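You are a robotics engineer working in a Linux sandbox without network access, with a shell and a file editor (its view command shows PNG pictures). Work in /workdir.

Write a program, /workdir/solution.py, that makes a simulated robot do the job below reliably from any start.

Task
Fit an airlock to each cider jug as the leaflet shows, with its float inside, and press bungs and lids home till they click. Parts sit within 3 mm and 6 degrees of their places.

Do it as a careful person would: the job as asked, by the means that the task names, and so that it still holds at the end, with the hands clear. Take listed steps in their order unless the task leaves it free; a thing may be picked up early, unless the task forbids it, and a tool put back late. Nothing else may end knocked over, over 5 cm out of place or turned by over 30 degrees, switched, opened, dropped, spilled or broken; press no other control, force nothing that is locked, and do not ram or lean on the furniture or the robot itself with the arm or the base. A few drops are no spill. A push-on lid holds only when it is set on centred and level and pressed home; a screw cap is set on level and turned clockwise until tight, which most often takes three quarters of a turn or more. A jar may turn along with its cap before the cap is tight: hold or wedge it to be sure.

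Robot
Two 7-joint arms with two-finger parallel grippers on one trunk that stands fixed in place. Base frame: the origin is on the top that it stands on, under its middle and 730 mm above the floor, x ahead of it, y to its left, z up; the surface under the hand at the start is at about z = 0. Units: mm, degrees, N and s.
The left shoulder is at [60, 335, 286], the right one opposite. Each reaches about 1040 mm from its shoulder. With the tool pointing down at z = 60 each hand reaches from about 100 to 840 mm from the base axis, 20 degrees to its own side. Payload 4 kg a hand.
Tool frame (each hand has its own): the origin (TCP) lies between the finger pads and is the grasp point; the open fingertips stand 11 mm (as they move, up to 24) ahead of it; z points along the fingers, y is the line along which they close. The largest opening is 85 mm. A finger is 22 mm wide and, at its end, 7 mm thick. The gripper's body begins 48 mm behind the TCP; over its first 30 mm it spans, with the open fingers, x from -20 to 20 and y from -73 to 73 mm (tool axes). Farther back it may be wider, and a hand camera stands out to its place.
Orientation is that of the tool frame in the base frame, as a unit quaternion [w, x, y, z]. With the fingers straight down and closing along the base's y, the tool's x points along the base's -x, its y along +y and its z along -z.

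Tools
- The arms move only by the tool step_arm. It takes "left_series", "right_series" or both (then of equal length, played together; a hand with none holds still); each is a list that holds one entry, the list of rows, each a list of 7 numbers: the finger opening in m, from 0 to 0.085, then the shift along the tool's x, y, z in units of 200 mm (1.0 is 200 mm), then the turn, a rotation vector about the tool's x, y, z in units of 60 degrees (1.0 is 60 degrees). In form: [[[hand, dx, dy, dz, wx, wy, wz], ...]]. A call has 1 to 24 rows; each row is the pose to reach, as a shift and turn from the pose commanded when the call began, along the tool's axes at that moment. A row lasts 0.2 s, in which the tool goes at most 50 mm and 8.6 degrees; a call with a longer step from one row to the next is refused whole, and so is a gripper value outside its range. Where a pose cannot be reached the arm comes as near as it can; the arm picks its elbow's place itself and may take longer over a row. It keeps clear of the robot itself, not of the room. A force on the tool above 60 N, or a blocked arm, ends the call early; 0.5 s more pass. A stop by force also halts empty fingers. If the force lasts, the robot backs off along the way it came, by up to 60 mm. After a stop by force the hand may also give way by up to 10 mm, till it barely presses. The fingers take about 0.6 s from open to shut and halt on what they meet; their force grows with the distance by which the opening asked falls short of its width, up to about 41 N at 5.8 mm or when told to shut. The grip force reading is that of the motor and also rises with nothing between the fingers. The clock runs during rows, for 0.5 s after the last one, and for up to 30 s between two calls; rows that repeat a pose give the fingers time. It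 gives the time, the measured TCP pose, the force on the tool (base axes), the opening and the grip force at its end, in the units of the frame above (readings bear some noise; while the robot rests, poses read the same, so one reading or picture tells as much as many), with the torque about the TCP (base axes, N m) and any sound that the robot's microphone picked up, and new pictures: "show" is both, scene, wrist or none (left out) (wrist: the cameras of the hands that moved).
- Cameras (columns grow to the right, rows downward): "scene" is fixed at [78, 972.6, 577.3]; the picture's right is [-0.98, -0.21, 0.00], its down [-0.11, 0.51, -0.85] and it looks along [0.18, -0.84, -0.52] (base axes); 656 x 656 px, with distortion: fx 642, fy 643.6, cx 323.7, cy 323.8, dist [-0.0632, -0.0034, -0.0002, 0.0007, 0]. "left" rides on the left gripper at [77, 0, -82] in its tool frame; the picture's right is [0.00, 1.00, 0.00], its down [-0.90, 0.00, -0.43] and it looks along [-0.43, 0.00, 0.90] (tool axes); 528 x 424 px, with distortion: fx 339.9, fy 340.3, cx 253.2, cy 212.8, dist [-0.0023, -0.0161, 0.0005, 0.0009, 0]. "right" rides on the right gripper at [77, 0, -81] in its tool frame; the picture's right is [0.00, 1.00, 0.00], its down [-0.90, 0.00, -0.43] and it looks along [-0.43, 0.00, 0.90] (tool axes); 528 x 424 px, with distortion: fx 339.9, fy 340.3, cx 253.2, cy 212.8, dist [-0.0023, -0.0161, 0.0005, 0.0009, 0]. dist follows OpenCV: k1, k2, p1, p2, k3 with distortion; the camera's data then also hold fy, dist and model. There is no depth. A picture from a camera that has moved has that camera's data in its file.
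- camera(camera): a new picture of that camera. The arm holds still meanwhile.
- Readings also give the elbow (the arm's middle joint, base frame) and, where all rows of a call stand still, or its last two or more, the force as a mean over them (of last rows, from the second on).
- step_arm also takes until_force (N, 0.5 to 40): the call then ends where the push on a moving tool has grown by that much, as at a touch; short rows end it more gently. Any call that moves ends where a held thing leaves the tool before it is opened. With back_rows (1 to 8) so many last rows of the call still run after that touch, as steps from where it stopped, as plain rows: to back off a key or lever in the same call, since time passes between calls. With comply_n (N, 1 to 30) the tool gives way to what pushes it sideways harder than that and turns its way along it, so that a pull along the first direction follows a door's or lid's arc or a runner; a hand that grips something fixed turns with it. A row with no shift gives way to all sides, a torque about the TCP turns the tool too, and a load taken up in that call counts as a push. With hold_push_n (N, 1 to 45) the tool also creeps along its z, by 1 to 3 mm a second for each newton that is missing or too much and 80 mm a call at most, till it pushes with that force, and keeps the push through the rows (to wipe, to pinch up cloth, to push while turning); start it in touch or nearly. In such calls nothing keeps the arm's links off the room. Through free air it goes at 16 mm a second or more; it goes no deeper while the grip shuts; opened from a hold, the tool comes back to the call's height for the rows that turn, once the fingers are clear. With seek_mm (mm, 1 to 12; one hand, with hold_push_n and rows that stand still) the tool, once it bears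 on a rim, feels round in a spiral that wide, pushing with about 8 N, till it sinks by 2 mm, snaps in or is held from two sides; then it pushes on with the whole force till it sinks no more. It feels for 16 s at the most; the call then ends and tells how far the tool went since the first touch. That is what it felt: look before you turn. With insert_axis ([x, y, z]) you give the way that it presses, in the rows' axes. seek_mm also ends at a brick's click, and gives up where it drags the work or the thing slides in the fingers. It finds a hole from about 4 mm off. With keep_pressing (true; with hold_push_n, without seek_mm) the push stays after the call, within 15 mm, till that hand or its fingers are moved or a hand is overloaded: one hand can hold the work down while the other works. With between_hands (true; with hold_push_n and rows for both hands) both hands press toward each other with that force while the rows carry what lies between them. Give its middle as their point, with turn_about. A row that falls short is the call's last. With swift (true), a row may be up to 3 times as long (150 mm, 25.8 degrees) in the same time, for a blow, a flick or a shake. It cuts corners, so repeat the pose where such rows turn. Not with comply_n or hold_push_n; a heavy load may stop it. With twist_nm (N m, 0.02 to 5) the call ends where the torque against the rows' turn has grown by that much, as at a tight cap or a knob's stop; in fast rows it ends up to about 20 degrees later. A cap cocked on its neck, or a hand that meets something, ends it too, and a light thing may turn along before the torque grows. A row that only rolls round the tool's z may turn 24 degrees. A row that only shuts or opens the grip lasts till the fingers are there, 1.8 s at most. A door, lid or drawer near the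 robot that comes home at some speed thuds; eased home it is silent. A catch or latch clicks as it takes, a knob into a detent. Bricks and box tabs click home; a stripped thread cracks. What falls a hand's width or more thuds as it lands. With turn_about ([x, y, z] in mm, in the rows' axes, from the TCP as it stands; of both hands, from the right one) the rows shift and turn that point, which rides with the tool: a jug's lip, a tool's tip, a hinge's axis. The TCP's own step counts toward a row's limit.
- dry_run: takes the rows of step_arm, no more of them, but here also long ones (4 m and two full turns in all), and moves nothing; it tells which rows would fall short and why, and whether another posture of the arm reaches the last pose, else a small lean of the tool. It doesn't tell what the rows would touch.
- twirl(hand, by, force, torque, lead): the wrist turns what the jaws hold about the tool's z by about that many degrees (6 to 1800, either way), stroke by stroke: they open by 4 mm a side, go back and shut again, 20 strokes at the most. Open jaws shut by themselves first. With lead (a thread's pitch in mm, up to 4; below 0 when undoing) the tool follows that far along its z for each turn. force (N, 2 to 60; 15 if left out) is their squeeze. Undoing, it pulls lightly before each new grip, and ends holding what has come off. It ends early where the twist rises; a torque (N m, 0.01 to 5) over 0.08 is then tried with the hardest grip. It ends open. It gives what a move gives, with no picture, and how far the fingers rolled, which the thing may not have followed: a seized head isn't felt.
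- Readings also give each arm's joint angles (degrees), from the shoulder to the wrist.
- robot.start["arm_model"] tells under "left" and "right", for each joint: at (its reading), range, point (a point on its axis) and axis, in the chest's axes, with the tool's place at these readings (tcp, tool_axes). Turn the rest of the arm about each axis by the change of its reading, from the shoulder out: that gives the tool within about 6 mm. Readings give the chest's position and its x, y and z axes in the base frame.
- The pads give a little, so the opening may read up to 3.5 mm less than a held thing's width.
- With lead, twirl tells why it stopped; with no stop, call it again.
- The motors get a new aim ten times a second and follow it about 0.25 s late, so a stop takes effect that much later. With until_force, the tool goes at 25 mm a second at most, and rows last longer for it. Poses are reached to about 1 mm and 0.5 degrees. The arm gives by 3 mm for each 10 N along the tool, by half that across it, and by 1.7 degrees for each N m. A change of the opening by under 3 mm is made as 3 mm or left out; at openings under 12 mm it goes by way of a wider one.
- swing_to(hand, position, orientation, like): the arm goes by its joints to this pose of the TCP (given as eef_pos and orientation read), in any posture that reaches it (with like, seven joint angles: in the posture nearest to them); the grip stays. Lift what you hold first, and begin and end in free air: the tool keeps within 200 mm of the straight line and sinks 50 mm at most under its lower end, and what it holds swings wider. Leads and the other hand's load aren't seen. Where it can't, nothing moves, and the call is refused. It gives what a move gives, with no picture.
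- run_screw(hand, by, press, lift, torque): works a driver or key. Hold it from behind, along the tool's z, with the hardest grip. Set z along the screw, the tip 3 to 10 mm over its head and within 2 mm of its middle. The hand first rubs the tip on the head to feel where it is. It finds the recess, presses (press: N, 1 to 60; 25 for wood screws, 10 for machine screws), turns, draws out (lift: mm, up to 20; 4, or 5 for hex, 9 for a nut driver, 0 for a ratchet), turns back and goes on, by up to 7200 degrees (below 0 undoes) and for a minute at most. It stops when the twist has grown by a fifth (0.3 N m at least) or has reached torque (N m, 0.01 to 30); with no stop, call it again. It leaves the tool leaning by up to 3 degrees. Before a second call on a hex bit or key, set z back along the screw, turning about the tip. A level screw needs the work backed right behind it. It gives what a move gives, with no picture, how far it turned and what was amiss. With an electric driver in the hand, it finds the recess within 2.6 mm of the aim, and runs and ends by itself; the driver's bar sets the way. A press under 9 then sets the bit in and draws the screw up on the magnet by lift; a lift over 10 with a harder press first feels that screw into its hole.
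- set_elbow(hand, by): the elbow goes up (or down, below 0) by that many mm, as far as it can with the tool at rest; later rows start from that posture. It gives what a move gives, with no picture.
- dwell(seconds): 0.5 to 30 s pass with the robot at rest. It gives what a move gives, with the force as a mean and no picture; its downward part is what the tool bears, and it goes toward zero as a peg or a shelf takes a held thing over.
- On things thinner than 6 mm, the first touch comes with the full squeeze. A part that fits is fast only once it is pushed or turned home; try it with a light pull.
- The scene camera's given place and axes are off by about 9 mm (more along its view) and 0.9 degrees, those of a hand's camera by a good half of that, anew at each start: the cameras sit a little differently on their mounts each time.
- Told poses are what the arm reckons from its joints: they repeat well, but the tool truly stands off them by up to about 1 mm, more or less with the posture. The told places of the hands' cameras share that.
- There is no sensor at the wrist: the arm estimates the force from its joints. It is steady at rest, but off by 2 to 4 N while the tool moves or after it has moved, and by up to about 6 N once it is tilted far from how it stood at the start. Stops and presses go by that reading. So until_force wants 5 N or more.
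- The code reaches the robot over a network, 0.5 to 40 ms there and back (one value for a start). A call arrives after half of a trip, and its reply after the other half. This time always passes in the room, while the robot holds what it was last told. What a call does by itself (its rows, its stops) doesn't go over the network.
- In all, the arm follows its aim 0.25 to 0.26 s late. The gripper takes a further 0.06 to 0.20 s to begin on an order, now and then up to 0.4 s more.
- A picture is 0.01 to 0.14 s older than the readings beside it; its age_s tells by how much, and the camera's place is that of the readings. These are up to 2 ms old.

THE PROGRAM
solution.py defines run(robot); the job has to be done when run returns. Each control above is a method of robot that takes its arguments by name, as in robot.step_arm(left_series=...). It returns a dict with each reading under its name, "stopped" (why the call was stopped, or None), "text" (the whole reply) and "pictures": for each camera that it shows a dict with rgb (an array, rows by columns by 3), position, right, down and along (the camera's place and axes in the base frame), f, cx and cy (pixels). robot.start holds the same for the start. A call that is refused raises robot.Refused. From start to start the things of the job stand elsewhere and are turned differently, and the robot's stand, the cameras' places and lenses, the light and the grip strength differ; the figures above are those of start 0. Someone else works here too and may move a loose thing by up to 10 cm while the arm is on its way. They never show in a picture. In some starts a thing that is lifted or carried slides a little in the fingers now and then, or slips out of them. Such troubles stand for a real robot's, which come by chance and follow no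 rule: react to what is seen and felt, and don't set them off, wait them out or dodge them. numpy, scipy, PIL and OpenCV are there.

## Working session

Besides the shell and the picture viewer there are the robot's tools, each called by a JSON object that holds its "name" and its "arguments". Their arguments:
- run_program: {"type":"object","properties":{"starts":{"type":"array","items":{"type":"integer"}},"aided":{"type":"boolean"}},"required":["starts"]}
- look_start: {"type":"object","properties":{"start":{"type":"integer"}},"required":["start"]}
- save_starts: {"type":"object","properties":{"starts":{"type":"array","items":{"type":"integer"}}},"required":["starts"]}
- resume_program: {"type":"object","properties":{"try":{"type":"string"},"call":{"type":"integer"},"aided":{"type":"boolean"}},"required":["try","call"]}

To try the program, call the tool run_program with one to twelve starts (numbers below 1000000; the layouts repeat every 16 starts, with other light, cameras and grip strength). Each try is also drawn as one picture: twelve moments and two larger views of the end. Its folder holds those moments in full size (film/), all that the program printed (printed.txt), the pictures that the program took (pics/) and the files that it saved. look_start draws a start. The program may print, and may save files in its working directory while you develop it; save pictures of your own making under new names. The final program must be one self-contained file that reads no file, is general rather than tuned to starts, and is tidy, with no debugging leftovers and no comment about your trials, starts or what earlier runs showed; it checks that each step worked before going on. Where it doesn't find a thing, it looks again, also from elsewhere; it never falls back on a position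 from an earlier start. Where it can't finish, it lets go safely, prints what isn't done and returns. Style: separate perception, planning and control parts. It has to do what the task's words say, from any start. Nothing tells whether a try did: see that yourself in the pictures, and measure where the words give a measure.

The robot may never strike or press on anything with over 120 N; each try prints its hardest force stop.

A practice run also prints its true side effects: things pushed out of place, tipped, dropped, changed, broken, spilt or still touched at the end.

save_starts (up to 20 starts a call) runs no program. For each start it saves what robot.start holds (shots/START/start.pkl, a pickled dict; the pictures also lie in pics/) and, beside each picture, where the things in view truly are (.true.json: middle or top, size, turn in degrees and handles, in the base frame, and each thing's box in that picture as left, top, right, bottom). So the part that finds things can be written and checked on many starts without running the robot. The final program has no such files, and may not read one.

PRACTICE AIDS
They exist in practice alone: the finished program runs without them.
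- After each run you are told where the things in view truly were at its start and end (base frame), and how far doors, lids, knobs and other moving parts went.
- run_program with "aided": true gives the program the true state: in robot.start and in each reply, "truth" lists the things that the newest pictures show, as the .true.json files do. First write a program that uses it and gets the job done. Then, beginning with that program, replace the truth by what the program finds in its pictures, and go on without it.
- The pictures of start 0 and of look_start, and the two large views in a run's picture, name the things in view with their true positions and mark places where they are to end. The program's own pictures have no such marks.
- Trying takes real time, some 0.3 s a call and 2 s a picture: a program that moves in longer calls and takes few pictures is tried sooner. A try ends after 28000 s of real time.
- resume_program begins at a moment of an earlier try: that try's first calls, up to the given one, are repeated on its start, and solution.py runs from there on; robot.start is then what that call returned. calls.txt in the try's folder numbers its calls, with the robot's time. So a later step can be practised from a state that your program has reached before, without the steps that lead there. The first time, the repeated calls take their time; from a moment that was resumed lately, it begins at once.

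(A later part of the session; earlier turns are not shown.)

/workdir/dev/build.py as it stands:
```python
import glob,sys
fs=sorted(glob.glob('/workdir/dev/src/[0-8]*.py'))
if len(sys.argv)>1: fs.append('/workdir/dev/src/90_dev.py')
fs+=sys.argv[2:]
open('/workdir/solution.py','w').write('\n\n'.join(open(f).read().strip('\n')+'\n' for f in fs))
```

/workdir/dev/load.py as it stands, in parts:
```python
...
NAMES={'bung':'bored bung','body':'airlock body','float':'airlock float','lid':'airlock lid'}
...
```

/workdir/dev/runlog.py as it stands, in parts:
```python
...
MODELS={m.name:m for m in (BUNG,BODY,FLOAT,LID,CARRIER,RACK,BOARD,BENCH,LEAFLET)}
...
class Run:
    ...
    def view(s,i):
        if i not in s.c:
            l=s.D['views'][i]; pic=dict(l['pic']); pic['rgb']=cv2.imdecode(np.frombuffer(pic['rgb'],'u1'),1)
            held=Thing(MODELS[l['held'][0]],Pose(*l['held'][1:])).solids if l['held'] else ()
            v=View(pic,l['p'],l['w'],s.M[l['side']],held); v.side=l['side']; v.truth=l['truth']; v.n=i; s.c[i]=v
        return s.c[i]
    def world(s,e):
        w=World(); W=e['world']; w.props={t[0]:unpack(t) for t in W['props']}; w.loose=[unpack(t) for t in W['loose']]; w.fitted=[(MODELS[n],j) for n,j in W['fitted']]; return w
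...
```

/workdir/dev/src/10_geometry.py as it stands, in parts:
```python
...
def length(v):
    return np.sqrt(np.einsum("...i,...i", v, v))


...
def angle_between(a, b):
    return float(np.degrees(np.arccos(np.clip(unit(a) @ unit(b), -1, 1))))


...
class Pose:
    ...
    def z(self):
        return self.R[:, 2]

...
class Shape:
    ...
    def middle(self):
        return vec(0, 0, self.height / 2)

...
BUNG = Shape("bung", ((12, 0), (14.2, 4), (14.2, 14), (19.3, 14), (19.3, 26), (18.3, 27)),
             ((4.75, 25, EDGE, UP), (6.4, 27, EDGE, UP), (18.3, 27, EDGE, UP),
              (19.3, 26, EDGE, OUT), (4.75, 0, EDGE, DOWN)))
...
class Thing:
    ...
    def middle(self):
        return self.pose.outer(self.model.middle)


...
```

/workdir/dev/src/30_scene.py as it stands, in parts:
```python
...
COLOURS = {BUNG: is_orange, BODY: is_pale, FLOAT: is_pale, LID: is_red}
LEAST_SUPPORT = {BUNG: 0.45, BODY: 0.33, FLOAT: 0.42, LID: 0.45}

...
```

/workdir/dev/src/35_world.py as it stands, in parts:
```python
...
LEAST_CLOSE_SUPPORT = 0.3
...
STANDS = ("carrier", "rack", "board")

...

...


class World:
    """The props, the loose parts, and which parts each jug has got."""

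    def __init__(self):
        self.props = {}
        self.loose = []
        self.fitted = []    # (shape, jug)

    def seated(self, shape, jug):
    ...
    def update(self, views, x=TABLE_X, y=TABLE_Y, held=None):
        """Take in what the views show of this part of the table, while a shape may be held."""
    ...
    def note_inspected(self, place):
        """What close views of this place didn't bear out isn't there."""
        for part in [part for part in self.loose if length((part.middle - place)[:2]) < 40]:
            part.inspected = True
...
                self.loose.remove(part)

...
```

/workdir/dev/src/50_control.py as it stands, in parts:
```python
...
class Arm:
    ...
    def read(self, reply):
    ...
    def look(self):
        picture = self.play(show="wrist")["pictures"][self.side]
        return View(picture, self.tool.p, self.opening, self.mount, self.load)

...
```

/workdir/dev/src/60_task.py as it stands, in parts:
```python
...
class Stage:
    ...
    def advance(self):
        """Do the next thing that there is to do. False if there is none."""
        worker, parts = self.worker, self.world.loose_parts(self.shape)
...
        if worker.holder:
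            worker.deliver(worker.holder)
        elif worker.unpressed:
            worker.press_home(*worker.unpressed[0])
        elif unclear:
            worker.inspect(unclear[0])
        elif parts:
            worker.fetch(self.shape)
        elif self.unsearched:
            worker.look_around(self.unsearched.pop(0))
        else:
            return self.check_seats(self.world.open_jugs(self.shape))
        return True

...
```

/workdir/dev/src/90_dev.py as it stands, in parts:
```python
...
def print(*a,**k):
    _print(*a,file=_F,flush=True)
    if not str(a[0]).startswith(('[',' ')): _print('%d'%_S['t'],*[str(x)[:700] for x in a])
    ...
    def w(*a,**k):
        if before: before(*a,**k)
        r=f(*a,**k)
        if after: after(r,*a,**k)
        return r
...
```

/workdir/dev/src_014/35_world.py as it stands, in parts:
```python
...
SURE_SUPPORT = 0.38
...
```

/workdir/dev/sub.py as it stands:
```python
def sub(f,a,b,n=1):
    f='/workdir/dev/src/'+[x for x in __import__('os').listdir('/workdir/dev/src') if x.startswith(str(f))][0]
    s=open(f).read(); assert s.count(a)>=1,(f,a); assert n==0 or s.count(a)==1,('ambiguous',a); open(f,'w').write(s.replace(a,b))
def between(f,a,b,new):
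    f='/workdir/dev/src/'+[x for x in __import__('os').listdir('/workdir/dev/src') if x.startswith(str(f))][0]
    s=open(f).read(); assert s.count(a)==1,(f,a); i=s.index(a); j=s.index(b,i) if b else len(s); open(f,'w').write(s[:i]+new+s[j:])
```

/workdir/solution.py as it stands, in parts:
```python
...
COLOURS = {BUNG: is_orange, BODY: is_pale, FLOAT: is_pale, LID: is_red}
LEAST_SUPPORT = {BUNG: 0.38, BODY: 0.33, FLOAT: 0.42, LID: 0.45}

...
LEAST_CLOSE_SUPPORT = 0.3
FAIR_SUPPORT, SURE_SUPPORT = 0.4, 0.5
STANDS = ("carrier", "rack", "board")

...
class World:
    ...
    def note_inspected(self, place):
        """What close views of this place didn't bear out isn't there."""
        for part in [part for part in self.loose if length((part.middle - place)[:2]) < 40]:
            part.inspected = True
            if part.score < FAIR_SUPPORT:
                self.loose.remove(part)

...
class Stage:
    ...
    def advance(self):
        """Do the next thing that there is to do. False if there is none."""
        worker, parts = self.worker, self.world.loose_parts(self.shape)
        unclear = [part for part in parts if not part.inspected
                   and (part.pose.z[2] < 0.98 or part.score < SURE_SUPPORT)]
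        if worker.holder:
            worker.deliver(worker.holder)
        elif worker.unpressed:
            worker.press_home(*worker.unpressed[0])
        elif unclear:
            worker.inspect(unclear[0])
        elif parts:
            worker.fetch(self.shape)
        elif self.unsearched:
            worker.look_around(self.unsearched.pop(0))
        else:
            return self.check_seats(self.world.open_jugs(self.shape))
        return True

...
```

```bash
cd /workdir && cat > /tmp/e4.py <<'EOF'
exec(open('/workdir/dev/sub.py').read())
sub(30,'LEAST_SUPPORT = {BUNG: 0.38,','LEAST_SUPPORT = {BUNG: 0.45,')
sub(35,'''FAIR_SUPPORT, SURE_SUPPORT = 0.4, 0.5
''','''FAIR_MARGIN, SURE_MARGIN = 0.07, 0.15       # over the least support of a part's shape
''')
sub(35,'if part.score < FAIR_SUPPORT:','if part.score < LEAST_SUPPORT[part.model] + FAIR_MARGIN:')
sub(60,'''        unclear = [part for part in parts if not part.inspected
                   and (part.pose.z[2] < 0.98 or part.score < SURE_SUPPORT)]
''','''        unclear = [part for part in parts if needs_inspection(part)]
''')
sub(35,'''class World:''','''def needs_inspection(part):
    """Whether a loose part lies askew or was seen poorly, and so wants a closer look."""
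    plain = part.pose.z[2] > 0.98 and part.score > LEAST_SUPPORT[part.model] + SURE_MARGIN
    return not (plain or part.inspected)


class World:''')
EOF
python /tmp/e4.py; cat > dev/t51.py <<'EOF'
# replay later updates: python t51.py glob half
exec(open('/workdir/dev/runlog.py').read())
runs=sorted(sum((glob.glob('/workdir/runs/'+g) for g in sys.argv[1].split(',')),[]))[int(sys.argv[2])::2]
for d in runs:
    R=Run(os.path.basename(d))
    for k,e in enumerate(R.events):
        if k==0 or e['kind']!='update': continue
        V=[R.view(i) for i in e['views']]; w=R.world(e); T=[t for v in V for t in v.truth]
        old=list(w.loose); oldp=dict(w.props); t0=time.time(); held=R.D['views'][e['views'][0]]['held']
        w.update(V,*e['xy'],held and MODELS[held[0]]); s=''
        c=np.mean(e['xy'],1)
        for p in w.loose:
            if p in old: continue
            TT=[t for t in T if t['name']==NAMES[p.model.name]]
            t=min(TT,key=lambda t:length(p.middle-t['centre']),default=None); dd=length(p.middle-t['centre']) if t else 99
            if dd<3 and length(p.middle[:2]-c)>40 and p.score>LEAST_SUPPORT[p.model]+.15: s+='.'; continue
            s+=' | %s%s %.2f '%('*' if length(p.middle[:2]-c)<40 else '',p.model.name,p.score)+('OK%.0f'%dd+' t%d/%d'%(angle_between(p.pose.z,Z),t['tilt']) if dd<4 else 'xx %s t%d'%(p.middle.round().astype(int),angle_between(p.pose.z,Z)))
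        print(d[-11:],e['views'][0],'w%d'%np.ptp(e['xy'][0]),'%.0fs'%(time.time()-t0),'%d>%d'%(len(old),len(w.loose)),[n for n in w.props if w.props[n] is not oldp.get(n)] or '',s,flush=True)
EOF
export OMP_NUM_THREADS=1 OPENBLAS_NUM_THREADS=1; (timeout 560 python dev/t51.py '014_*' 0 > /tmp/o0 2>&1 &  timeout 560 python dev/t51.py '014_*' 1 > /tmp/o1 2>&1; wait); cat /tmp/o0 /tmp/o1 | cut -c9-200
```

```text
t48 26 w480 6s 9>9  .
t48 30 w480 14s 9>10   | *bung 0.67 OK1 t0/0...
t48 40 w219 4s 9>9   | *body 0.80 OK1 t89/90.
t51 14 w220 14s 12>12   | *bung 0.69 OK1 t64/63.....
t51 36 w220 4s 9>9   | *body 0.78 OK1 t90/91.
t51 61 w220 2s 6>6   | *float 0.79 OK1 t89/90
t51 79 w220 3s 4>4   | *float 0.81 OK2 t89/90.
t55 14 w219 13s 12>12   | *bung 0.68 OK1 t63/62..
t55 36 w220 4s 9>9  . | *body 0.79 OK1 t90/90... | *float 0.68 OK1 t0/0
t55 40 w219 4s 9>9  . | *body 0.78 OK1 t90/90..
t55 52 w479 7s 8>8   | *body 0.56 OK1 t90/90.
t55 56 w220 6s 8>8   | *body 0.58 OK1 t89/90
t55 61 w480 8s 8>8   | *body 0.59 OK1 t90/90
t55 66 w480 7s 8>8   | *body 0.57 OK1 t89/90.
t55 72 w480 7s 8>8   | *body 0.55 OK1 t89/90.
t55 76 w220 6s 8>8   | *body 0.59 OK1 t89/90
t55 82 w480 8s 8>8   | *body 0.56 OK1 t89/90
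t55 86 w220 6s 8>8   | *body 0.57 OK1 t90/90
t55 91 w480 8s 8>8   | *body 0.58 OK1 t89/90.
t55 96 w480 8s 8>8   | *body 0.58 OK1 t89/90.
t55 101 w480 8s 8>8   | *body 0.59 OK1 t90/90.
t55 106 w480 7s 8>8   | *body 0.59 OK1 t89/90.
t55 111 w480 7s 8>8   | *body 0.59 OK1 t89/90.
t57 32 w220 3s 9>9   | *body 0.84 OK1 t90/90....
t57 36 w220 4s 9>9  . | *body 0.77 OK1 t90/90..
t60 20 w480 23s 11>11  ......
t60 28 w480 14s 10>10  ....
t60 60 w220 2s 6>6   | *float 0.86 OK1 t90/90.
t62 14 w220 12s 12>12   | *bung 0.75 OK1 t63/63..
t62 18 w220 11s 12>12   | *bung 0.70 OK0 t63/62..
t62 58 w220 1s 6>6   | *float 0.84 OK2 t89/90
t49 32 w220 4s 9>9   | *body 0.79 OK1 t89/90
t49 36 w219 4s 9>9   | *body 0.65 OK1 t90/90
t49 93 w480 3s 0>1  .
t52 68 w220 6s 3>3  .. | *lid 0.80 OK1 t20/20
t56 14 w220 14s 12>12   | *bung 0.70 OK1 t63/63.....
t56 48 w480 4s 6>6  
t56 52 w480 6s 6>6  .
t56 56 w480 6s 6>6  ...
t56 60 w480 12s 6>6  ...
t56 64 w480 6s 6>7  ...
t56 68 w480 4s 6>6  
t56 72 w480 6s 6>6  .
t56 76 w480 5s 6>6  ...
t56 80 w480 12s 6>6  ...
t56 84 w480 7s 6>7   | body 0.47 OK0 t0/0..
t56 88 w480 4s 6>6  
t56 92 w480 6s 6>6  .
t56 96 w480 5s 6>6  ...
t56 100 w480 12s 6>6  ...
t56 104 w480 6s 6>7  ...
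t56 108 w480 4s 6>6  
t56 112 w480 6s 6>6  .
t56 116 w480 6s 6>6  ...
t56 120 w480 11s 6>6  ...
t56 124 w480 7s 6>7   | body 0.48 OK0 t0/0..
t56 128 w480 4s 6>6  
t56 132 w480 6s 6>6  .
t56 136 w480 6s 6>6  ...
t56 140 w480 12s 6>6  ...
t56 144 w480 7s 6>7  ...
t56 148 w480 4s 6>6  
t56 152 w480 6s 6>6  .
t56 156 w480 5s 6>6  ...
t56 160 w480 13s 6>6  ...
t56 164 w480 7s 6>7   | body 0.46 OK0 t0/0..
t56 168 w480 5s 6>6  
t56 172 w480 6s 6>6  .
t56 176 w480 6s 6>6  ...
t56 180 w480 13s 6>6  ...
t56 184 w480 7s 6>7  ...
t56 188 w480 5s 6>6  
t56 192 w480 7s 6>6  .
t56 196 w480 6s 6>6  ...
t56 200 w480 13s 6>6  ...
t56 204 w480 6s 6>7   | body 0.48 OK0 t0/0..
t56 208 w480 5s 6>6  
t56 212 w480 8s 6>6  .
t56 216 w480 7s 6>6  ...
t56 220 w480 14s 6>6  ...
t56 224 w480 8s 6>7   | body 0.47 OK0 t0/0..
t56 228 w480 5s 6>6  
t56 232 w480 8s 6>6  .
t56 236 w480 7s 6>6  ...
t56 240 w480 15s 6>6  ...
t56 244 w480 8s 6>7  ...
t56 248 w480 5s 6>6  
t56 252 w480 7s 6>6  .
t56 256 w480 7s 6>6  ...
t56 260 w480 15s 6>6  ...
t56 264 w480 8s 6>7  ...
t56 268 w480 5s 6>6  
t56 272 w480 6s 6>6  .
t56 276 w480 6s 6>6  ...
t56 280 w480 12s 6>6  ...
t56 284 w480 7s 6>7   | body 0.47 OK0 t0/0..
t56 288 w480 6s 6>6  
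t56 292 w480 9s 6>6  .
t56 296 w480 7s 6>6  ...
t56 300 w480 16s 6>6  ...
t56 304 w480 9s 6>7   | body 0.46 OK0 t0/0..
t59 14 w220 23s 12>12   | *bung 0.67 OK1 t63/63.....
t61 50 w220 2s 6>6   | *float 0.83 OK1 t89/90.
t61 62 w480 3s 4>5  ..
t61 66 w219 2s 5>5   | *float 0.77 OK1 t89/89
```

```bash
cd /workdir && python dev/build.py dev && cp -r dev/src dev/src_017 && grep -n "is_seated\|note_fitted\|SURE_SUPPORT\|fit_all\|search(" solution.py
```

```text
702:    def search(self, curves, z, yaws, count, shrink=1):
747:    poses = plan.search(CARRIER.curves, PLANK_Z, np.arange(0, 180, 2.0), 3, shrink=3)
776:    rack = best_fit(RACK, plan.search(block, RACK_Z, np.arange(0, 360, 4.0), 3, shrink=2),
778:    boards = [pose for pose in plan.search(BOARD.curves, BOARD_Z, np.arange(0, 180, 3.0), 12, 3)
781:             best_fit(BENCH, plan.search(BENCH.curves, BENCH_Z, [0], 2, shrink=2), views,
865:                 for spot in plan.search(top, level - 0.5, [0], 8)]
867:                  for spot in plan.search(outline, floor + shape.radius, yaws, 12)]
```

{"name": "run_program", "arguments": {"starts": [64,66,67,69,70,71,72,74,76,79,87,88], "aided": true}}

```text
start 64: the program ran to its end; ended at 1075 s after 538 calls; force stops 0; side effects: none; picture: runs/017_start64/film.png
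truly, at the start (base frame, mm): cider carrier middle [269.0, 180.0, 76.0], turned -87.0 degrees; airlock body middle [474.0, 476.0, 16.0], turned -82.0 degrees; airlock float middle [204.0, 537.0, 27.0], turned -88.0 degrees; airlock body middle [286.0, 484.0, 58.0], turned -88.0 degrees; airlock float middle [206.0, 482.0, 27.0], turned -88.0 degrees; airlock body middle [383.0, 390.0, 45.0], turned -94.0 degrees; airlock float middle [208.0, 427.0, 27.0], turned -88.0 degrees; bored bung middle [217.0, -29.0, 23.0], turned 148.0 degrees; airlock lid middle [305.0, -40.0, 15.0], turned -90.0 degrees; bored bung middle [245.0, -95.0, 23.0], turned -90.0 degrees; airlock lid middle [340.0, -95.0, 15.0], turned -90.0 degrees; bored bung middle [191.0, -153.0, 23.0], turned 83.0 degrees; airlock lid middle [345.0, -266.0, 6.0], turned -63.0 degrees; bung board middle [270.0, -95.0, 5.0], turned -90.0 degrees; airlock leaflet middle [538.0, 240.0, 133.0], turned -96.0 degrees; airlock board middle [266.0, 484.0, 23.0], turned -88.0 degrees
truly, at the end (base frame, mm): cider carrier middle [269.0, 180.0, 76.0], turned -87.0 degrees; airlock body middle [275.0, 80.0, 178.0], turned -37.0 degrees; airlock body middle [269.0, 180.0, 178.0], turned -100.0 degrees; airlock body middle [264.0, 280.0, 178.0], turned -136.0 degrees; bored bung middle [275.0, 80.0, 152.0], turned -180.0 degrees; airlock lid middle [269.0, 180.0, 220.0], turned -42.0 degrees; bored bung middle [269.0, 180.0, 152.0], turned -80.0 degrees; airlock lid middle [275.0, 80.0, 220.0], turned -86.0 degrees; bored bung middle [264.0, 280.0, 152.0], turned -172.0 degrees; airlock lid middle [264.0, 280.0, 220.0], turned -30.0 degrees; airlock board middle [266.0, 484.0, 23.0], turned -88.0 degrees
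676 Setback: the left arm was stopped: stopped (left hand): the held thing left the tool; the commanded pose is now the measured one.
750 Setback: the left arm didn't get there: stopped in row 12 (left hand): the held thing left the tool; the commanded pose is now the measured one.
1075 All three airlocks are fitted.
1075 VERDICT BAD !!fl:99/0/t0

start 66: the program ran to its end; ended at 859 s after 443 calls; force stops 0; side effects: none; picture: runs/017_start66/film.png
truly, at the start (base frame, mm): cider carrier middle [329.0, 236.0, 76.0], turned -88.0 degrees; airlock body middle [429.0, 474.0, 45.0], turned -149.0 degrees; airlock float middle [264.0, 570.0, 27.0], turned -93.0 degrees; airlock body middle [340.0, 510.0, 58.0], turned -93.0 degrees; airlock float middle [438.0, 622.0, 18.0], turned 132.0 degrees; airlock body middle [436.0, 532.0, 45.0], turned 76.0 degrees; airlock float middle [257.0, 460.0, 27.0], turned -93.0 degrees; bored bung middle [255.0, 0.0, 23.0], turned -89.0 degrees; airlock lid middle [350.0, 2.0, 15.0], turned -89.0 degrees; bored bung middle [292.0, -54.0, 23.0], turned -89.0 degrees; airlock lid middle [387.0, -52.0, 15.0], turned -89.0 degrees; bored bung middle [195.0, -71.0, 17.0], turned -62.0 degrees; airlock lid middle [332.0, -144.0, 13.0], turned 35.0 degrees; airlock board middle [320.0, 512.0, 23.0], turned -93.0 degrees; bung board middle [317.0, -54.0, 5.0], turned -89.0 degrees; airlock leaflet middle [588.0, 217.0, 133.0], turned -85.0 degrees
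truly, at the end (base frame, mm): cider carrier middle [329.0, 236.0, 76.0], turned -88.0 degrees; airlock body middle [332.0, 136.0, 178.0], turned 154.0 degrees; airlock body middle [326.0, 335.0, 178.0], turned -122.0 degrees; airlock body middle [329.0, 235.0, 178.0], turned 18.0 degrees; bored bung middle [327.0, 336.0, 152.0], turned 2.0 degrees; airlock lid middle [332.0, 136.0, 220.0], turned -87.0 degrees; bored bung middle [329.0, 236.0, 152.0], turned -88.0 degrees; airlock lid middle [326.0, 335.0, 220.0], turned -42.0 degrees; bored bung middle [332.0, 136.0, 152.0], turned -13.0 degrees; airlock lid middle [329.0, 235.0, 220.0], turned 7.0 degrees; airlock board middle [320.0, 512.0, 23.0], turned -93.0 degrees
859 All three airlocks are fitted.
859 VERDICT BAD !!fl:140/99/tNone !!fl:140/99/tNone !!fl:140/99/tNone

start 67: the program ran to its end; ended at 1084 s after 533 calls; force stops 0; side effects: none; picture: runs/017_start67/film.png
truly, at the start (base frame, mm): cider carrier middle [289.0, 239.0, 76.0], turned -95.0 degrees; airlock body middle [386.0, 624.0, 45.0], turned -5.0 degrees; airlock float middle [260.0, 580.0, 27.0], turned -90.0 degrees; airlock body middle [340.0, 525.0, 58.0], turned -90.0 degrees; airlock float middle [260.0, 525.0, 27.0], turned -90.0 degrees; airlock body middle [509.0, 558.0, 16.0], turned -89.0 degrees; airlock float middle [445.0, 458.0, 10.0], turned 90.0 degrees; bored bung middle [247.0, 14.0, 23.0], turned -86.0 degrees; airlock lid middle [321.0, -22.0, 15.0], turned -110.0 degrees; bored bung middle [254.0, -62.0, 23.0], turned -175.0 degrees; airlock lid middle [387.0, -7.0, 15.0], turned 104.0 degrees; bored bung middle [249.0, -149.0, 17.0], turned 131.0 degrees; airlock lid middle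 [321.0, -112.0, 15.0], turned -106.0 degrees; airlock board middle [320.0, 525.0, 23.0], turned -90.0 degrees; airlock leaflet middle [593.0, 221.0, 133.0], turned -92.0 degrees; bung board middle [310.0, -37.0, 5.0], turned -86.0 degrees
truly, at the end (base frame, mm): cider carrier middle [289.0, 239.0, 76.0], turned -95.0 degrees; airlock body middle [298.0, 338.0, 178.0], turned -10.0 degrees; airlock body middle [289.0, 238.0, 178.0], turned 159.0 degrees; airlock body middle [279.0, 139.0, 178.0], turned -5.0 degrees; bored bung middle [289.0, 239.0, 152.0], turned -19.0 degrees; airlock lid middle [279.0, 139.0, 220.0], turned -115.0 degrees; bored bung middle [279.0, 139.0, 152.0], turned -166.0 degrees; airlock lid middle [298.0, 338.0, 220.0], turned 144.0 degrees; bored bung middle [298.0, 338.0, 152.0], turned -95.0 degrees; airlock lid middle [289.0, 238.0, 220.0], turned -35.0 degrees; airlock board middle [320.0, 525.0, 23.0], turned -90.0 degrees
255 Setback: the bung isn't in the hand.
1084 All three airlocks are fitted.
1084 VERDICT OK

start 69: the program ran to its end; ended at 945 s after 450 calls; force stops 0; side effects: none; picture: runs/017_start69/film.png
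truly, at the start (base frame, mm): cider carrier middle [216.0, 231.0, 76.0], turned -91.0 degrees; airlock body middle [322.0, 532.0, 45.0], turned -91.0 degrees; airlock body middle [226.0, 542.0, 58.0], turned -93.0 degrees; airlock body middle [327.0, 591.0, 45.0], turned 142.0 degrees; bored bung middle [186.0, 5.0, 23.0], turned -75.0 degrees; airlock lid middle [248.0, 2.0, 15.0], turned -87.0 degrees; bored bung middle [191.0, -56.0, 23.0], turned -87.0 degrees; airlock lid middle [286.0, -51.0, 15.0], turned -87.0 degrees; bored bung middle [115.0, -88.0, 23.0], turned 171.0 degrees; airlock lid middle [270.0, -142.0, 13.0], turned -20.0 degrees; airlock leaflet middle [469.0, 135.0, 133.0], turned -93.0 degrees; bung board middle [216.0, -55.0, 5.0], turned -87.0 degrees; airlock board middle [206.0, 543.0, 23.0], turned -93.0 degrees; empty cider bottle middle [750.0, -70.0, 220.0], turned 180.0 degrees
truly, at the end (base frame, mm): cider carrier middle [216.0, 231.0, 76.0], turned -91.0 degrees; airlock body middle [213.0, 131.0, 178.0], turned -92.0 degrees; airlock float middle [218.0, 330.0, 191.0], turned -141.0 degrees; airlock body middle [218.0, 331.0, 178.0], turned -92.0 degrees; airlock float middle [216.0, 231.0, 191.0], turned -106.0 degrees; airlock body middle [216.0, 231.0, 178.0], turned 66.0 degrees; airlock float middle [238.0, 432.0, 10.0], turned 74.0 degrees; bored bung middle [218.0, 331.0, 152.0], turned -31.0 degrees; airlock lid middle [248.0, 2.0, 15.0], turned -87.0 degrees; bored bung middle [216.0, 231.0, 152.0], turned -74.0 degrees; airlock lid middle [286.0, -51.0, 15.0], turned -87.0 degrees; bored bung middle [213.0, 131.0, 152.0], turned -130.0 degrees; airlock lid middle [270.0, -142.0, 13.0], turned -20.0 degrees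; airlock board middle [206.0, 543.0, 23.0], turned -93.0 degrees
661 Setback: the left arm didn't get there: stopped in row 8 (left hand): the held thing left the tool; the commanded pose is now the measured one.
700 Setback: no float can be taken.
728 Setback: no float can be taken.
753 Setback: no float can be taken.
778 Setback: no float can be taken.
798 Setback: no float can be taken.
829 Setback: no float can be taken.
853 Setback: no float can be taken.
881 Setback: no float can be taken.
906 Setback: no float can be taken.
933 Setback: no float can be taken.
944 Not done: 1 x float, 3 x lid.
944 VERDICT BAD !!fl:103/-181/t90 !!li:330/-205/t0 !!fl:202/-181/t90 !!li:231/-205/t0 !!fl:302/-181/t90 !!li:133/-205/t0

start 70: the program ran to its end; ended at 931 s after 465 calls; force stops 0; side effects: none; picture: runs/017_start70/film.png
truly, at the start (base frame, mm): cider carrier middle [303.0, 243.0, 76.0], turned -90.0 degrees; airlock body middle [385.0, 575.0, 58.0], turned -90.0 degrees; airlock float middle [260.0, 580.0, 27.0], turned -90.0 degrees; airlock body middle [374.0, 345.0, 16.0], turned 11.0 degrees; airlock float middle [260.0, 525.0, 27.0], turned -90.0 degrees; airlock body middle [433.0, 521.0, 45.0], turned 127.0 degrees; airlock float middle [439.0, 426.0, 18.0], turned 141.0 degrees; bored bung middle [246.0, 32.0, 23.0], turned -22.0 degrees; airlock lid middle [355.0, 10.0, 15.0], turned -90.0 degrees; bored bung middle [269.0, -33.0, 23.0], turned 93.0 degrees; airlock lid middle [390.0, -45.0, 15.0], turned -90.0 degrees; bored bung middle [278.0, -150.0, 17.0], turned -22.0 degrees; airlock lid middle [344.0, -118.0, 15.0], turned 100.0 degrees; bung board middle [320.0, -45.0, 5.0], turned -90.0 degrees; airlock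 board middle [320.0, 525.0, 23.0], turned -90.0 degrees; airlock leaflet middle [574.0, 262.0, 133.0], turned -90.0 degrees
truly, at the end (base frame, mm): cider carrier middle [303.0, 243.0, 76.0], turned -90.0 degrees; airlock body middle [304.0, 143.0, 178.0], turned -114.0 degrees; airlock body middle [304.0, 243.0, 178.0], turned 38.0 degrees; bored bung middle [303.0, 243.0, 152.0], turned 54.0 degrees; airlock lid middle [304.0, 243.0, 220.0], turned -90.0 degrees; bored bung middle [304.0, 143.0, 152.0], turned 93.0 degrees; airlock lid middle [304.0, 143.0, 220.0], turned 101.0 degrees; airlock board middle [320.0, 525.0, 23.0], turned -90.0 degrees
931 All three airlocks are fitted.
931 VERDICT BAD !!bo:100/0/t0 !!fl:100/0/t0

start 71: the program ran to its end; ended at 1096 s after 482 calls; force stops 0; side effects: none; picture: runs/017_start71/film.png
truly, at the start (base frame, mm): cider carrier middle [242.0, -97.0, 76.0], turned -90.0 degrees; airlock body middle [330.0, 94.0, 17.0], turned 82.0 degrees; airlock float middle [303.0, 67.0, 18.0], turned -110.0 degrees; airlock body middle [303.0, 203.0, 58.0], turned -99.0 degrees; airlock float middle [224.0, 215.0, 27.0], turned -99.0 degrees; airlock body middle [415.0, 116.0, 16.0], turned -159.0 degrees; airlock float middle [215.0, 161.0, 27.0], turned -99.0 degrees; bored bung middle [210.0, -340.0, 23.0], turned -90.0 degrees; bored bung middle [245.0, -395.0, 23.0], turned -90.0 degrees; airlock lid middle [340.0, -395.0, 15.0], turned -90.0 degrees; airlock lid middle [258.0, -528.0, 6.0], turned 126.0 degrees; airlock leaflet middle [546.0, -8.0, 133.0], turned -85.0 degrees; empty cider bottle middle [800.0, -420.0, 220.0], turned -180.0 degrees; bung board middle [270.0,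 -395.0, 5.0], turned -90.0 degrees; empty drink can middle [840.0, -550.0, 131.0], turned -158.0 degrees
truly, at the end (base frame, mm): cider carrier middle [242.0, -97.0, 76.0], turned -90.0 degrees; airlock body middle [243.0, -197.0, 178.0], turned -105.0 degrees; airlock float middle [304.0, 62.0, 18.0], turned -115.0 degrees; airlock body middle [242.0, -97.0, 178.0], turned -159.0 degrees; airlock float middle [241.0, 3.0, 191.0], turned -81.0 degrees; airlock body middle [242.0, 3.0, 178.0], turned 62.0 degrees; airlock float middle [243.0, -198.0, 191.0], turned -94.0 degrees; bored bung middle [242.0, -97.0, 152.0], turned -134.0 degrees; airlock lid middle [271.0, -306.0, 14.0], turned 77.0 degrees; bored bung middle [243.0, -197.0, 152.0], turned -120.0 degrees; airlock lid middle [340.0, -395.0, 15.0], turned -90.0 degrees; bored bung middle [242.0, 3.0, 152.0], turned -120.0 degrees; airlock lid middle [258.0, -528.0, 6.0], turned 126.0 degrees
truly, parts that move: shaker cradle slides from -8 (shut) to 8 (open) mm: -0 at the start, -0 to -0 on the way, -0 at the end; shaker clamp screw turns from 0 (shut) to 720 (open) degrees: 0 at the start, 0 to 0 on the way, 0 at the end; shaker clamp arm turns from 0 (shut) to 110 (open) degrees: 0 at the start, 0 to 0 on the way, 0 at the end
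810 Setback: the float isn't where it was.
831 Setback: no float can be taken.
860 Setback: no float can be taken.
883 Setback: no float can be taken.
912 Setback: no float can be taken.
939 Setback: no float can be taken.
967 Setback: no float can be taken.
994 Setback: no float can be taken.
1023 Setback: no float can be taken.
1050 Setback: no float can be taken.
1079 Setback: no float can be taken.
1096 Not done: 1 x float, 3 x lid.
1096 VERDICT BAD !!li:310/-206/t27 !!fl:100/0/t0 !!li:211/-206/t27 !!li:113/-206/t27

start 72: the program ran to its end; ended at 1144 s after 578 calls; force stops 0; side effects: none; picture: runs/017_start72/film.png
truly, at the start (base frame, mm): cider carrier middle [276.0, 256.0, 76.0], turned -92.0 degrees; airlock body middle [424.0, 623.0, 45.0], turned 5.0 degrees; airlock body middle [439.0, 539.0, 45.0], turned -35.0 degrees; airlock float middle [260.0, 525.0, 27.0], turned -90.0 degrees; airlock body middle [385.0, 475.0, 58.0], turned -90.0 degrees; airlock float middle [260.0, 470.0, 27.0], turned -90.0 degrees; bored bung middle [260.0, 10.0, 23.0], turned -90.0 degrees; airlock lid middle [334.0, 38.0, 15.0], turned 67.0 degrees; bored bung middle [295.0, -45.0, 23.0], turned -90.0 degrees; airlock lid middle [406.0, -82.0, 15.0], turned 175.0 degrees; bored bung middle [188.0, -64.0, 17.0], turned 65.0 degrees; airlock lid middle [329.0, -107.0, 15.0], turned -113.0 degrees; bung board middle [320.0, -45.0, 5.0], turned -90.0 degrees; airlock leaflet middle [618.0, 305.0, 133.0], turned -90.0 degrees; airlock board middle [320.0, 525.0, 23.0], turned -90.0 degrees
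truly, at the end (base frame, mm): cider carrier middle [276.0, 256.0, 76.0], turned -92.0 degrees; airlock body middle [280.0, 356.0, 178.0], turned -2.0 degrees; airlock body middle [273.0, 155.0, 178.0], turned 14.0 degrees; airlock body middle [277.0, 256.0, 178.0], turned -105.0 degrees; bored bung middle [280.0, 356.0, 152.0], turned 28.0 degrees; airlock lid middle [277.0, 256.0, 220.0], turned 80.0 degrees; bored bung middle [276.0, 256.0, 152.0], turned -47.0 degrees; airlock lid middle [273.0, 155.0, 220.0], turned -148.0 degrees; bored bung middle [273.0, 156.0, 152.0], turned 7.0 degrees; airlock lid middle [280.0, 356.0, 220.0], turned -36.0 degrees; airlock board middle [320.0, 525.0, 23.0], turned -90.0 degrees
505 Setback: the left arm was stopped: stopped (left hand): the held thing left the tool; the commanded pose is now the measured one.
597 Setback: the right arm was stopped: stopped (right hand): the held thing left the tool; the commanded pose is now the measured one.
673 Setback: the left arm didn't get there: stopped in row 8 (left hand): the held thing left the tool; the commanded pose is now the measured one.
1143 All three airlocks are fitted.
1143 VERDICT BAD !!fl:140/99/tNone !!fl:140/99/tNone !!fl:140/99/tNone

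start 74: the program ran to its end; ended at 867 s after 461 calls; force stops 0; side effects: none; picture: runs/017_start74/film.png
truly, at the start (base frame, mm): cider carrier middle [294.0, 229.0, 76.0], turned -92.0 degrees; airlock body middle [431.0, 624.0, 45.0], turned 138.0 degrees; airlock float middle [260.0, 580.0, 27.0], turned -90.0 degrees; airlock body middle [340.0, 525.0, 58.0], turned -90.0 degrees; airlock float middle [234.0, 425.0, 18.0], turned -76.0 degrees; airlock body middle [438.0, 537.0, 45.0], turned -141.0 degrees; airlock float middle [260.0, 470.0, 27.0], turned -90.0 degrees; bored bung middle [260.0, 10.0, 23.0], turned -90.0 degrees; airlock lid middle [355.0, 10.0, 15.0], turned -90.0 degrees; bored bung middle [295.0, -45.0, 23.0], turned -90.0 degrees; airlock lid middle [418.0, -85.0, 15.0], turned 22.0 degrees; bored bung middle [228.0, -105.0, 23.0], turned 52.0 degrees; airlock lid middle [374.0, -177.0, 6.0], turned 81.0 degrees; airlock leaflet middle [540.0, 277.0, 133.0], turned -89.0 degrees; airlock board middle [320.0, 525.0, 23.0], turned -90.0 degrees; bung board middle [320.0, -45.0, 5.0], turned -90.0 degrees
truly, at the end (base frame, mm): cider carrier middle [294.0, 229.0, 76.0], turned -92.0 degrees; airlock body middle [294.0, 229.0, 178.0], turned 15.0 degrees; airlock body middle [298.0, 329.0, 178.0], turned -152.0 degrees; airlock body middle [290.0, 130.0, 178.0], turned -159.0 degrees; bored bung middle [290.0, 129.0, 152.0], turned -77.0 degrees; airlock lid middle [290.0, 130.0, 220.0], turned -63.0 degrees; bored bung middle [294.0, 229.0, 152.0], turned -33.0 degrees; airlock lid middle [294.0, 229.0, 220.0], turned 36.0 degrees; bored bung middle [298.0, 329.0, 152.0], turned 109.0 degrees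; airlock lid middle [298.0, 329.0, 220.0], turned 123.0 degrees; airlock board middle [320.0, 525.0, 23.0], turned -90.0 degrees
656 Setback: the lid isn't in the hand.
867 All three airlocks are fitted.
867 VERDICT BAD !!fl:140/99/tNone !!fl:140/99/tNone !!fl:140/99/tNone

start 76: the program ran to its end; ended at 937 s after 480 calls; force stops 0; side effects: none; picture: runs/017_start76/film.png
truly, at the start (base frame, mm): cider carrier middle [230.0, -99.0, 76.0], turned -73.0 degrees; airlock body middle [357.0, 249.0, 58.0], turned -109.0 degrees; airlock float middle [378.0, 133.0, 10.0], turned -113.0 degrees; airlock body middle [298.0, 217.0, 58.0], turned -109.0 degrees; airlock float middle [222.0, 243.0, 27.0], turned -109.0 degrees; airlock body middle [324.0, 155.0, 58.0], turned -109.0 degrees; airlock float middle [204.0, 191.0, 27.0], turned -109.0 degrees; bored bung middle [223.0, -316.0, 23.0], turned 128.0 degrees; airlock lid middle [305.0, -340.0, 15.0], turned -90.0 degrees; bored bung middle [245.0, -395.0, 23.0], turned -90.0 degrees; airlock lid middle [331.0, -406.0, 15.0], turned -152.0 degrees; bored bung middle [168.0, -452.0, 23.0], turned -148.0 degrees; airlock lid middle [266.0, -456.0, 15.0], turned 6.0 degrees; airlock leaflet middle [547.0, -122.0, 133.0], turned -85.0 degrees; bung board middle [270.0, -395.0, 5.0], turned -90.0 degrees; airlock board middle [279.0, 223.0, 23.0], turned -109.0 degrees
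truly, at the end (base frame, mm): cider carrier middle [292.0, -123.0, 76.0], turned -72.0 degrees; airlock body middle [292.0, -123.0, 178.0], turned -165.0 degrees; airlock float middle [261.0, -26.0, 191.0], turned 138.0 degrees; airlock body middle [323.0, -218.0, 178.0], turned -120.0 degrees; airlock float middle [292.0, -123.0, 191.0], turned -175.0 degrees; airlock body middle [261.0, -28.0, 178.0], turned -120.0 degrees; bored bung middle [323.0, -218.0, 152.0], turned -4.0 degrees; airlock lid middle [323.0, -218.0, 220.0], turned -87.0 degrees; bored bung middle [292.0, -123.0, 152.0], turned -116.0 degrees; airlock lid middle [261.0, -28.0, 220.0], turned -149.0 degrees; bored bung middle [261.0, -28.0, 152.0], turned -168.0 degrees; airlock lid middle [292.0, -123.0, 220.0], turned 11.0 degrees
truly, parts that move: shaker cradle slides from -8 (shut) to 8 (open) mm: -0 at the start, -0 to -0 on the way, -0 at the end
186 Setback: the jug isn't where it was.
937 All three airlocks are fitted.
937 VERDICT OK

start 79: the program ran to its end; ended at 906 s after 465 calls; force stops 0; side effects: none; picture: runs/017_start79/film.png
truly, at the start (base frame, mm): cider carrier middle [279.0, 257.0, 76.0], turned -86.0 degrees; airlock body middle [335.0, 575.0, 58.0], turned -90.0 degrees; airlock float middle [210.0, 580.0, 27.0], turned -90.0 degrees; airlock body middle [290.0, 525.0, 58.0], turned -90.0 degrees; airlock float middle [210.0, 525.0, 27.0], turned -90.0 degrees; airlock body middle [439.0, 563.0, 16.0], turned -62.0 degrees; airlock float middle [387.0, 593.0, 18.0], turned -130.0 degrees; bored bung middle [210.0, 10.0, 23.0], turned -90.0 degrees; airlock lid middle [268.0, 28.0, 15.0], turned -63.0 degrees; bored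 bung middle [231.0, -50.0, 23.0], turned -99.0 degrees; airlock lid middle [348.0, -65.0, 15.0], turned 51.0 degrees; bored bung middle [222.0, -152.0, 17.0], turned -175.0 degrees; airlock lid middle [348.0, -205.0, 6.0], turned -22.0 degrees; airlock leaflet middle [515.0, 216.0, 133.0], turned -89.0 degrees; bung board middle [270.0, -45.0, 5.0], turned -90.0 degrees; airlock board middle [270.0, 525.0, 23.0], turned -90.0 degrees
truly, at the end (base frame, mm): cider carrier middle [279.0, 257.0, 76.0], turned -86.0 degrees; airlock body middle [272.0, 357.0, 178.0], turned -101.0 degrees; airlock body middle [279.0, 257.0, 178.0], turned -123.0 degrees; airlock body middle [286.0, 157.0, 178.0], turned -161.0 degrees; bored bung middle [271.0, 357.0, 152.0], turned 49.0 degrees; airlock lid middle [272.0, 357.0, 220.0], turned -24.0 degrees; bored bung middle [279.0, 257.0, 152.0], turned -40.0 degrees; airlock lid middle [279.0, 257.0, 220.0], turned 52.0 degrees; bored bung middle [286.0, 157.0, 152.0], turned 169.0 degrees; airlock lid middle [286.0, 157.0, 220.0], turned 41.0 degrees; airlock board middle [270.0, 525.0, 23.0], turned -90.0 degrees
906 All three airlocks are fitted.
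906 VERDICT BAD !!fl:140/99/tNone !!fl:140/99/tNone !!fl:140/99/tNone

start 87: the program ran to its end; ended at 769 s after 294 calls; force stops 0; side effects: none; picture: runs/017_start87/film.png
truly, at the start (base frame, mm): cider carrier middle [242.0, -97.0, 76.0], turned -90.0 degrees; airlock body middle [330.0, 94.0, 17.0], turned 82.0 degrees; airlock float middle [303.0, 67.0, 18.0], turned -110.0 degrees; airlock body middle [303.0, 203.0, 58.0], turned -99.0 degrees; airlock float middle [224.0, 215.0, 27.0], turned -99.0 degrees; airlock body middle [415.0, 116.0, 16.0], turned -159.0 degrees; airlock float middle [215.0, 161.0, 27.0], turned -99.0 degrees; bored bung middle [210.0, -340.0, 23.0], turned -90.0 degrees; airlock lid middle [271.0, -306.0, 14.0], turned 77.0 degrees; bored bung middle [245.0, -395.0, 23.0], turned -90.0 degrees; airlock lid middle [340.0, -395.0, 15.0], turned -90.0 degrees; bored bung middle [151.0, -500.0, 17.0], turned 5.0 degrees; airlock lid middle [258.0, -528.0, 6.0], turned 126.0 degrees; airlock leaflet middle [546.0, -8.0, 133.0], turned -85.0 degrees; bung board middle [270.0, -395.0, 5.0], turned -90.0 degrees
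truly, at the end (base frame, mm): cider carrier middle [242.0, -97.0, 76.0], turned -90.0 degrees; airlock body middle [330.0, 94.0, 17.0], turned 82.0 degrees; airlock float middle [303.0, 67.0, 18.0], turned -110.0 degrees; airlock body middle [303.0, 203.0, 58.0], turned -99.0 degrees; airlock float middle [224.0, 215.0, 27.0], turned -99.0 degrees; airlock body middle [415.0, 116.0, 16.0], turned -159.0 degrees; airlock float middle [215.0, 161.0, 27.0], turned -99.0 degrees; bored bung middle [210.0, -340.0, 23.0], turned -90.0 degrees; airlock lid middle [271.0, -306.0, 14.0], turned 77.0 degrees; bored bung middle [243.0, -197.0, 152.0], turned -103.0 degrees; airlock lid middle [340.0, -395.0, 15.0], turned -90.0 degrees; bored bung middle [242.0, 3.0, 152.0], turned -120.0 degrees; airlock lid middle [258.0, -528.0, 6.0], turned 126.0 degrees; shaker plug middle [470.0, 901.0, 370.0], turned 0.0 degrees; shaker cord middle [479.0, 862.0, 202.0]
truly, parts that move: shaker cradle slides from -8 (shut) to 8 (open) mm: -0 at the start, -0 to -0 on the way, -0 at the end; shaker start button slides from 0 (shut) to 4 (open) mm: -0 at the start, -0 to -0 on the way, -0 at the end; shaker clamp arm turns from 0 (shut) to 110 (open) degrees: 0 at the start, 0 to 0 on the way, 0 at the end; shaker clamp pad slides from 0 (shut) to 8 (open) mm: 0 at the start, 0 to 0 on the way, 0 at the end
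219 Setback: the bung isn't where it was.
760 No further bung was found.
768 Not done: 1 x bung, 3 x body, 3 x float, 3 x lid.
768 VERDICT BAD !!bo:127/-161/t90 !!fl:88/-173/t0 !!li:310/-206/t27 !!bu:100/0/t0 !!bo:210/-161/t90 !!fl:175/-173/t0 !!li:211/-206/t27 !!bo:304/-161/t90 !!fl:271/-173/t0 !!li:113/-206/t27

start 88: the program ran to its end; ended at 835 s after 430 calls; force stops 0; side effects: none; picture: runs/017_start88/film.png
truly, at the start (base frame, mm): cider carrier middle [276.0, 256.0, 76.0], turned -92.0 degrees; airlock body middle [424.0, 623.0, 45.0], turned 5.0 degrees; airlock float middle [260.0, 580.0, 27.0], turned -90.0 degrees; airlock body middle [439.0, 539.0, 45.0], turned -35.0 degrees; airlock float middle [260.0, 525.0, 27.0], turned -90.0 degrees; airlock body middle [385.0, 475.0, 58.0], turned -90.0 degrees; airlock float middle [260.0, 470.0, 27.0], turned -90.0 degrees; bored bung middle [260.0, 10.0, 23.0], turned -90.0 degrees; airlock lid middle [334.0, 38.0, 15.0], turned 67.0 degrees; bored bung middle [295.0, -45.0, 23.0], turned -90.0 degrees; airlock lid middle [406.0, -82.0, 15.0], turned 175.0 degrees; bored bung middle [188.0, -64.0, 17.0], turned 65.0 degrees; airlock lid middle [329.0, -107.0, 15.0], turned -113.0 degrees; airlock board middle [320.0, 525.0, 23.0], turned -90.0 degrees; bung board middle [320.0, -45.0, 5.0], turned -90.0 degrees; airlock leaflet middle [618.0, 305.0, 133.0], turned -90.0 degrees
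truly, at the end (base frame, mm): cider carrier middle [276.0, 256.0, 76.0], turned -92.0 degrees; airlock body middle [280.0, 356.0, 178.0], turned 3.0 degrees; airlock body middle [273.0, 156.0, 178.0], turned -111.0 degrees; airlock body middle [277.0, 256.0, 178.0], turned -92.0 degrees; bored bung middle [276.0, 256.0, 152.0], turned -16.0 degrees; airlock lid middle [280.0, 356.0, 220.0], turned 96.0 degrees; bored bung middle [273.0, 156.0, 152.0], turned -92.0 degrees; airlock lid middle [277.0, 256.0, 220.0], turned 159.0 degrees; bored bung middle [280.0, 356.0, 152.0], turned 132.0 degrees; airlock lid middle [273.0, 156.0, 220.0], turned -129.0 degrees; airlock board middle [320.0, 525.0, 23.0], turned -90.0 degrees
835 All three airlocks are fitted.
835 VERDICT BAD !!fl:100/0/t0
```

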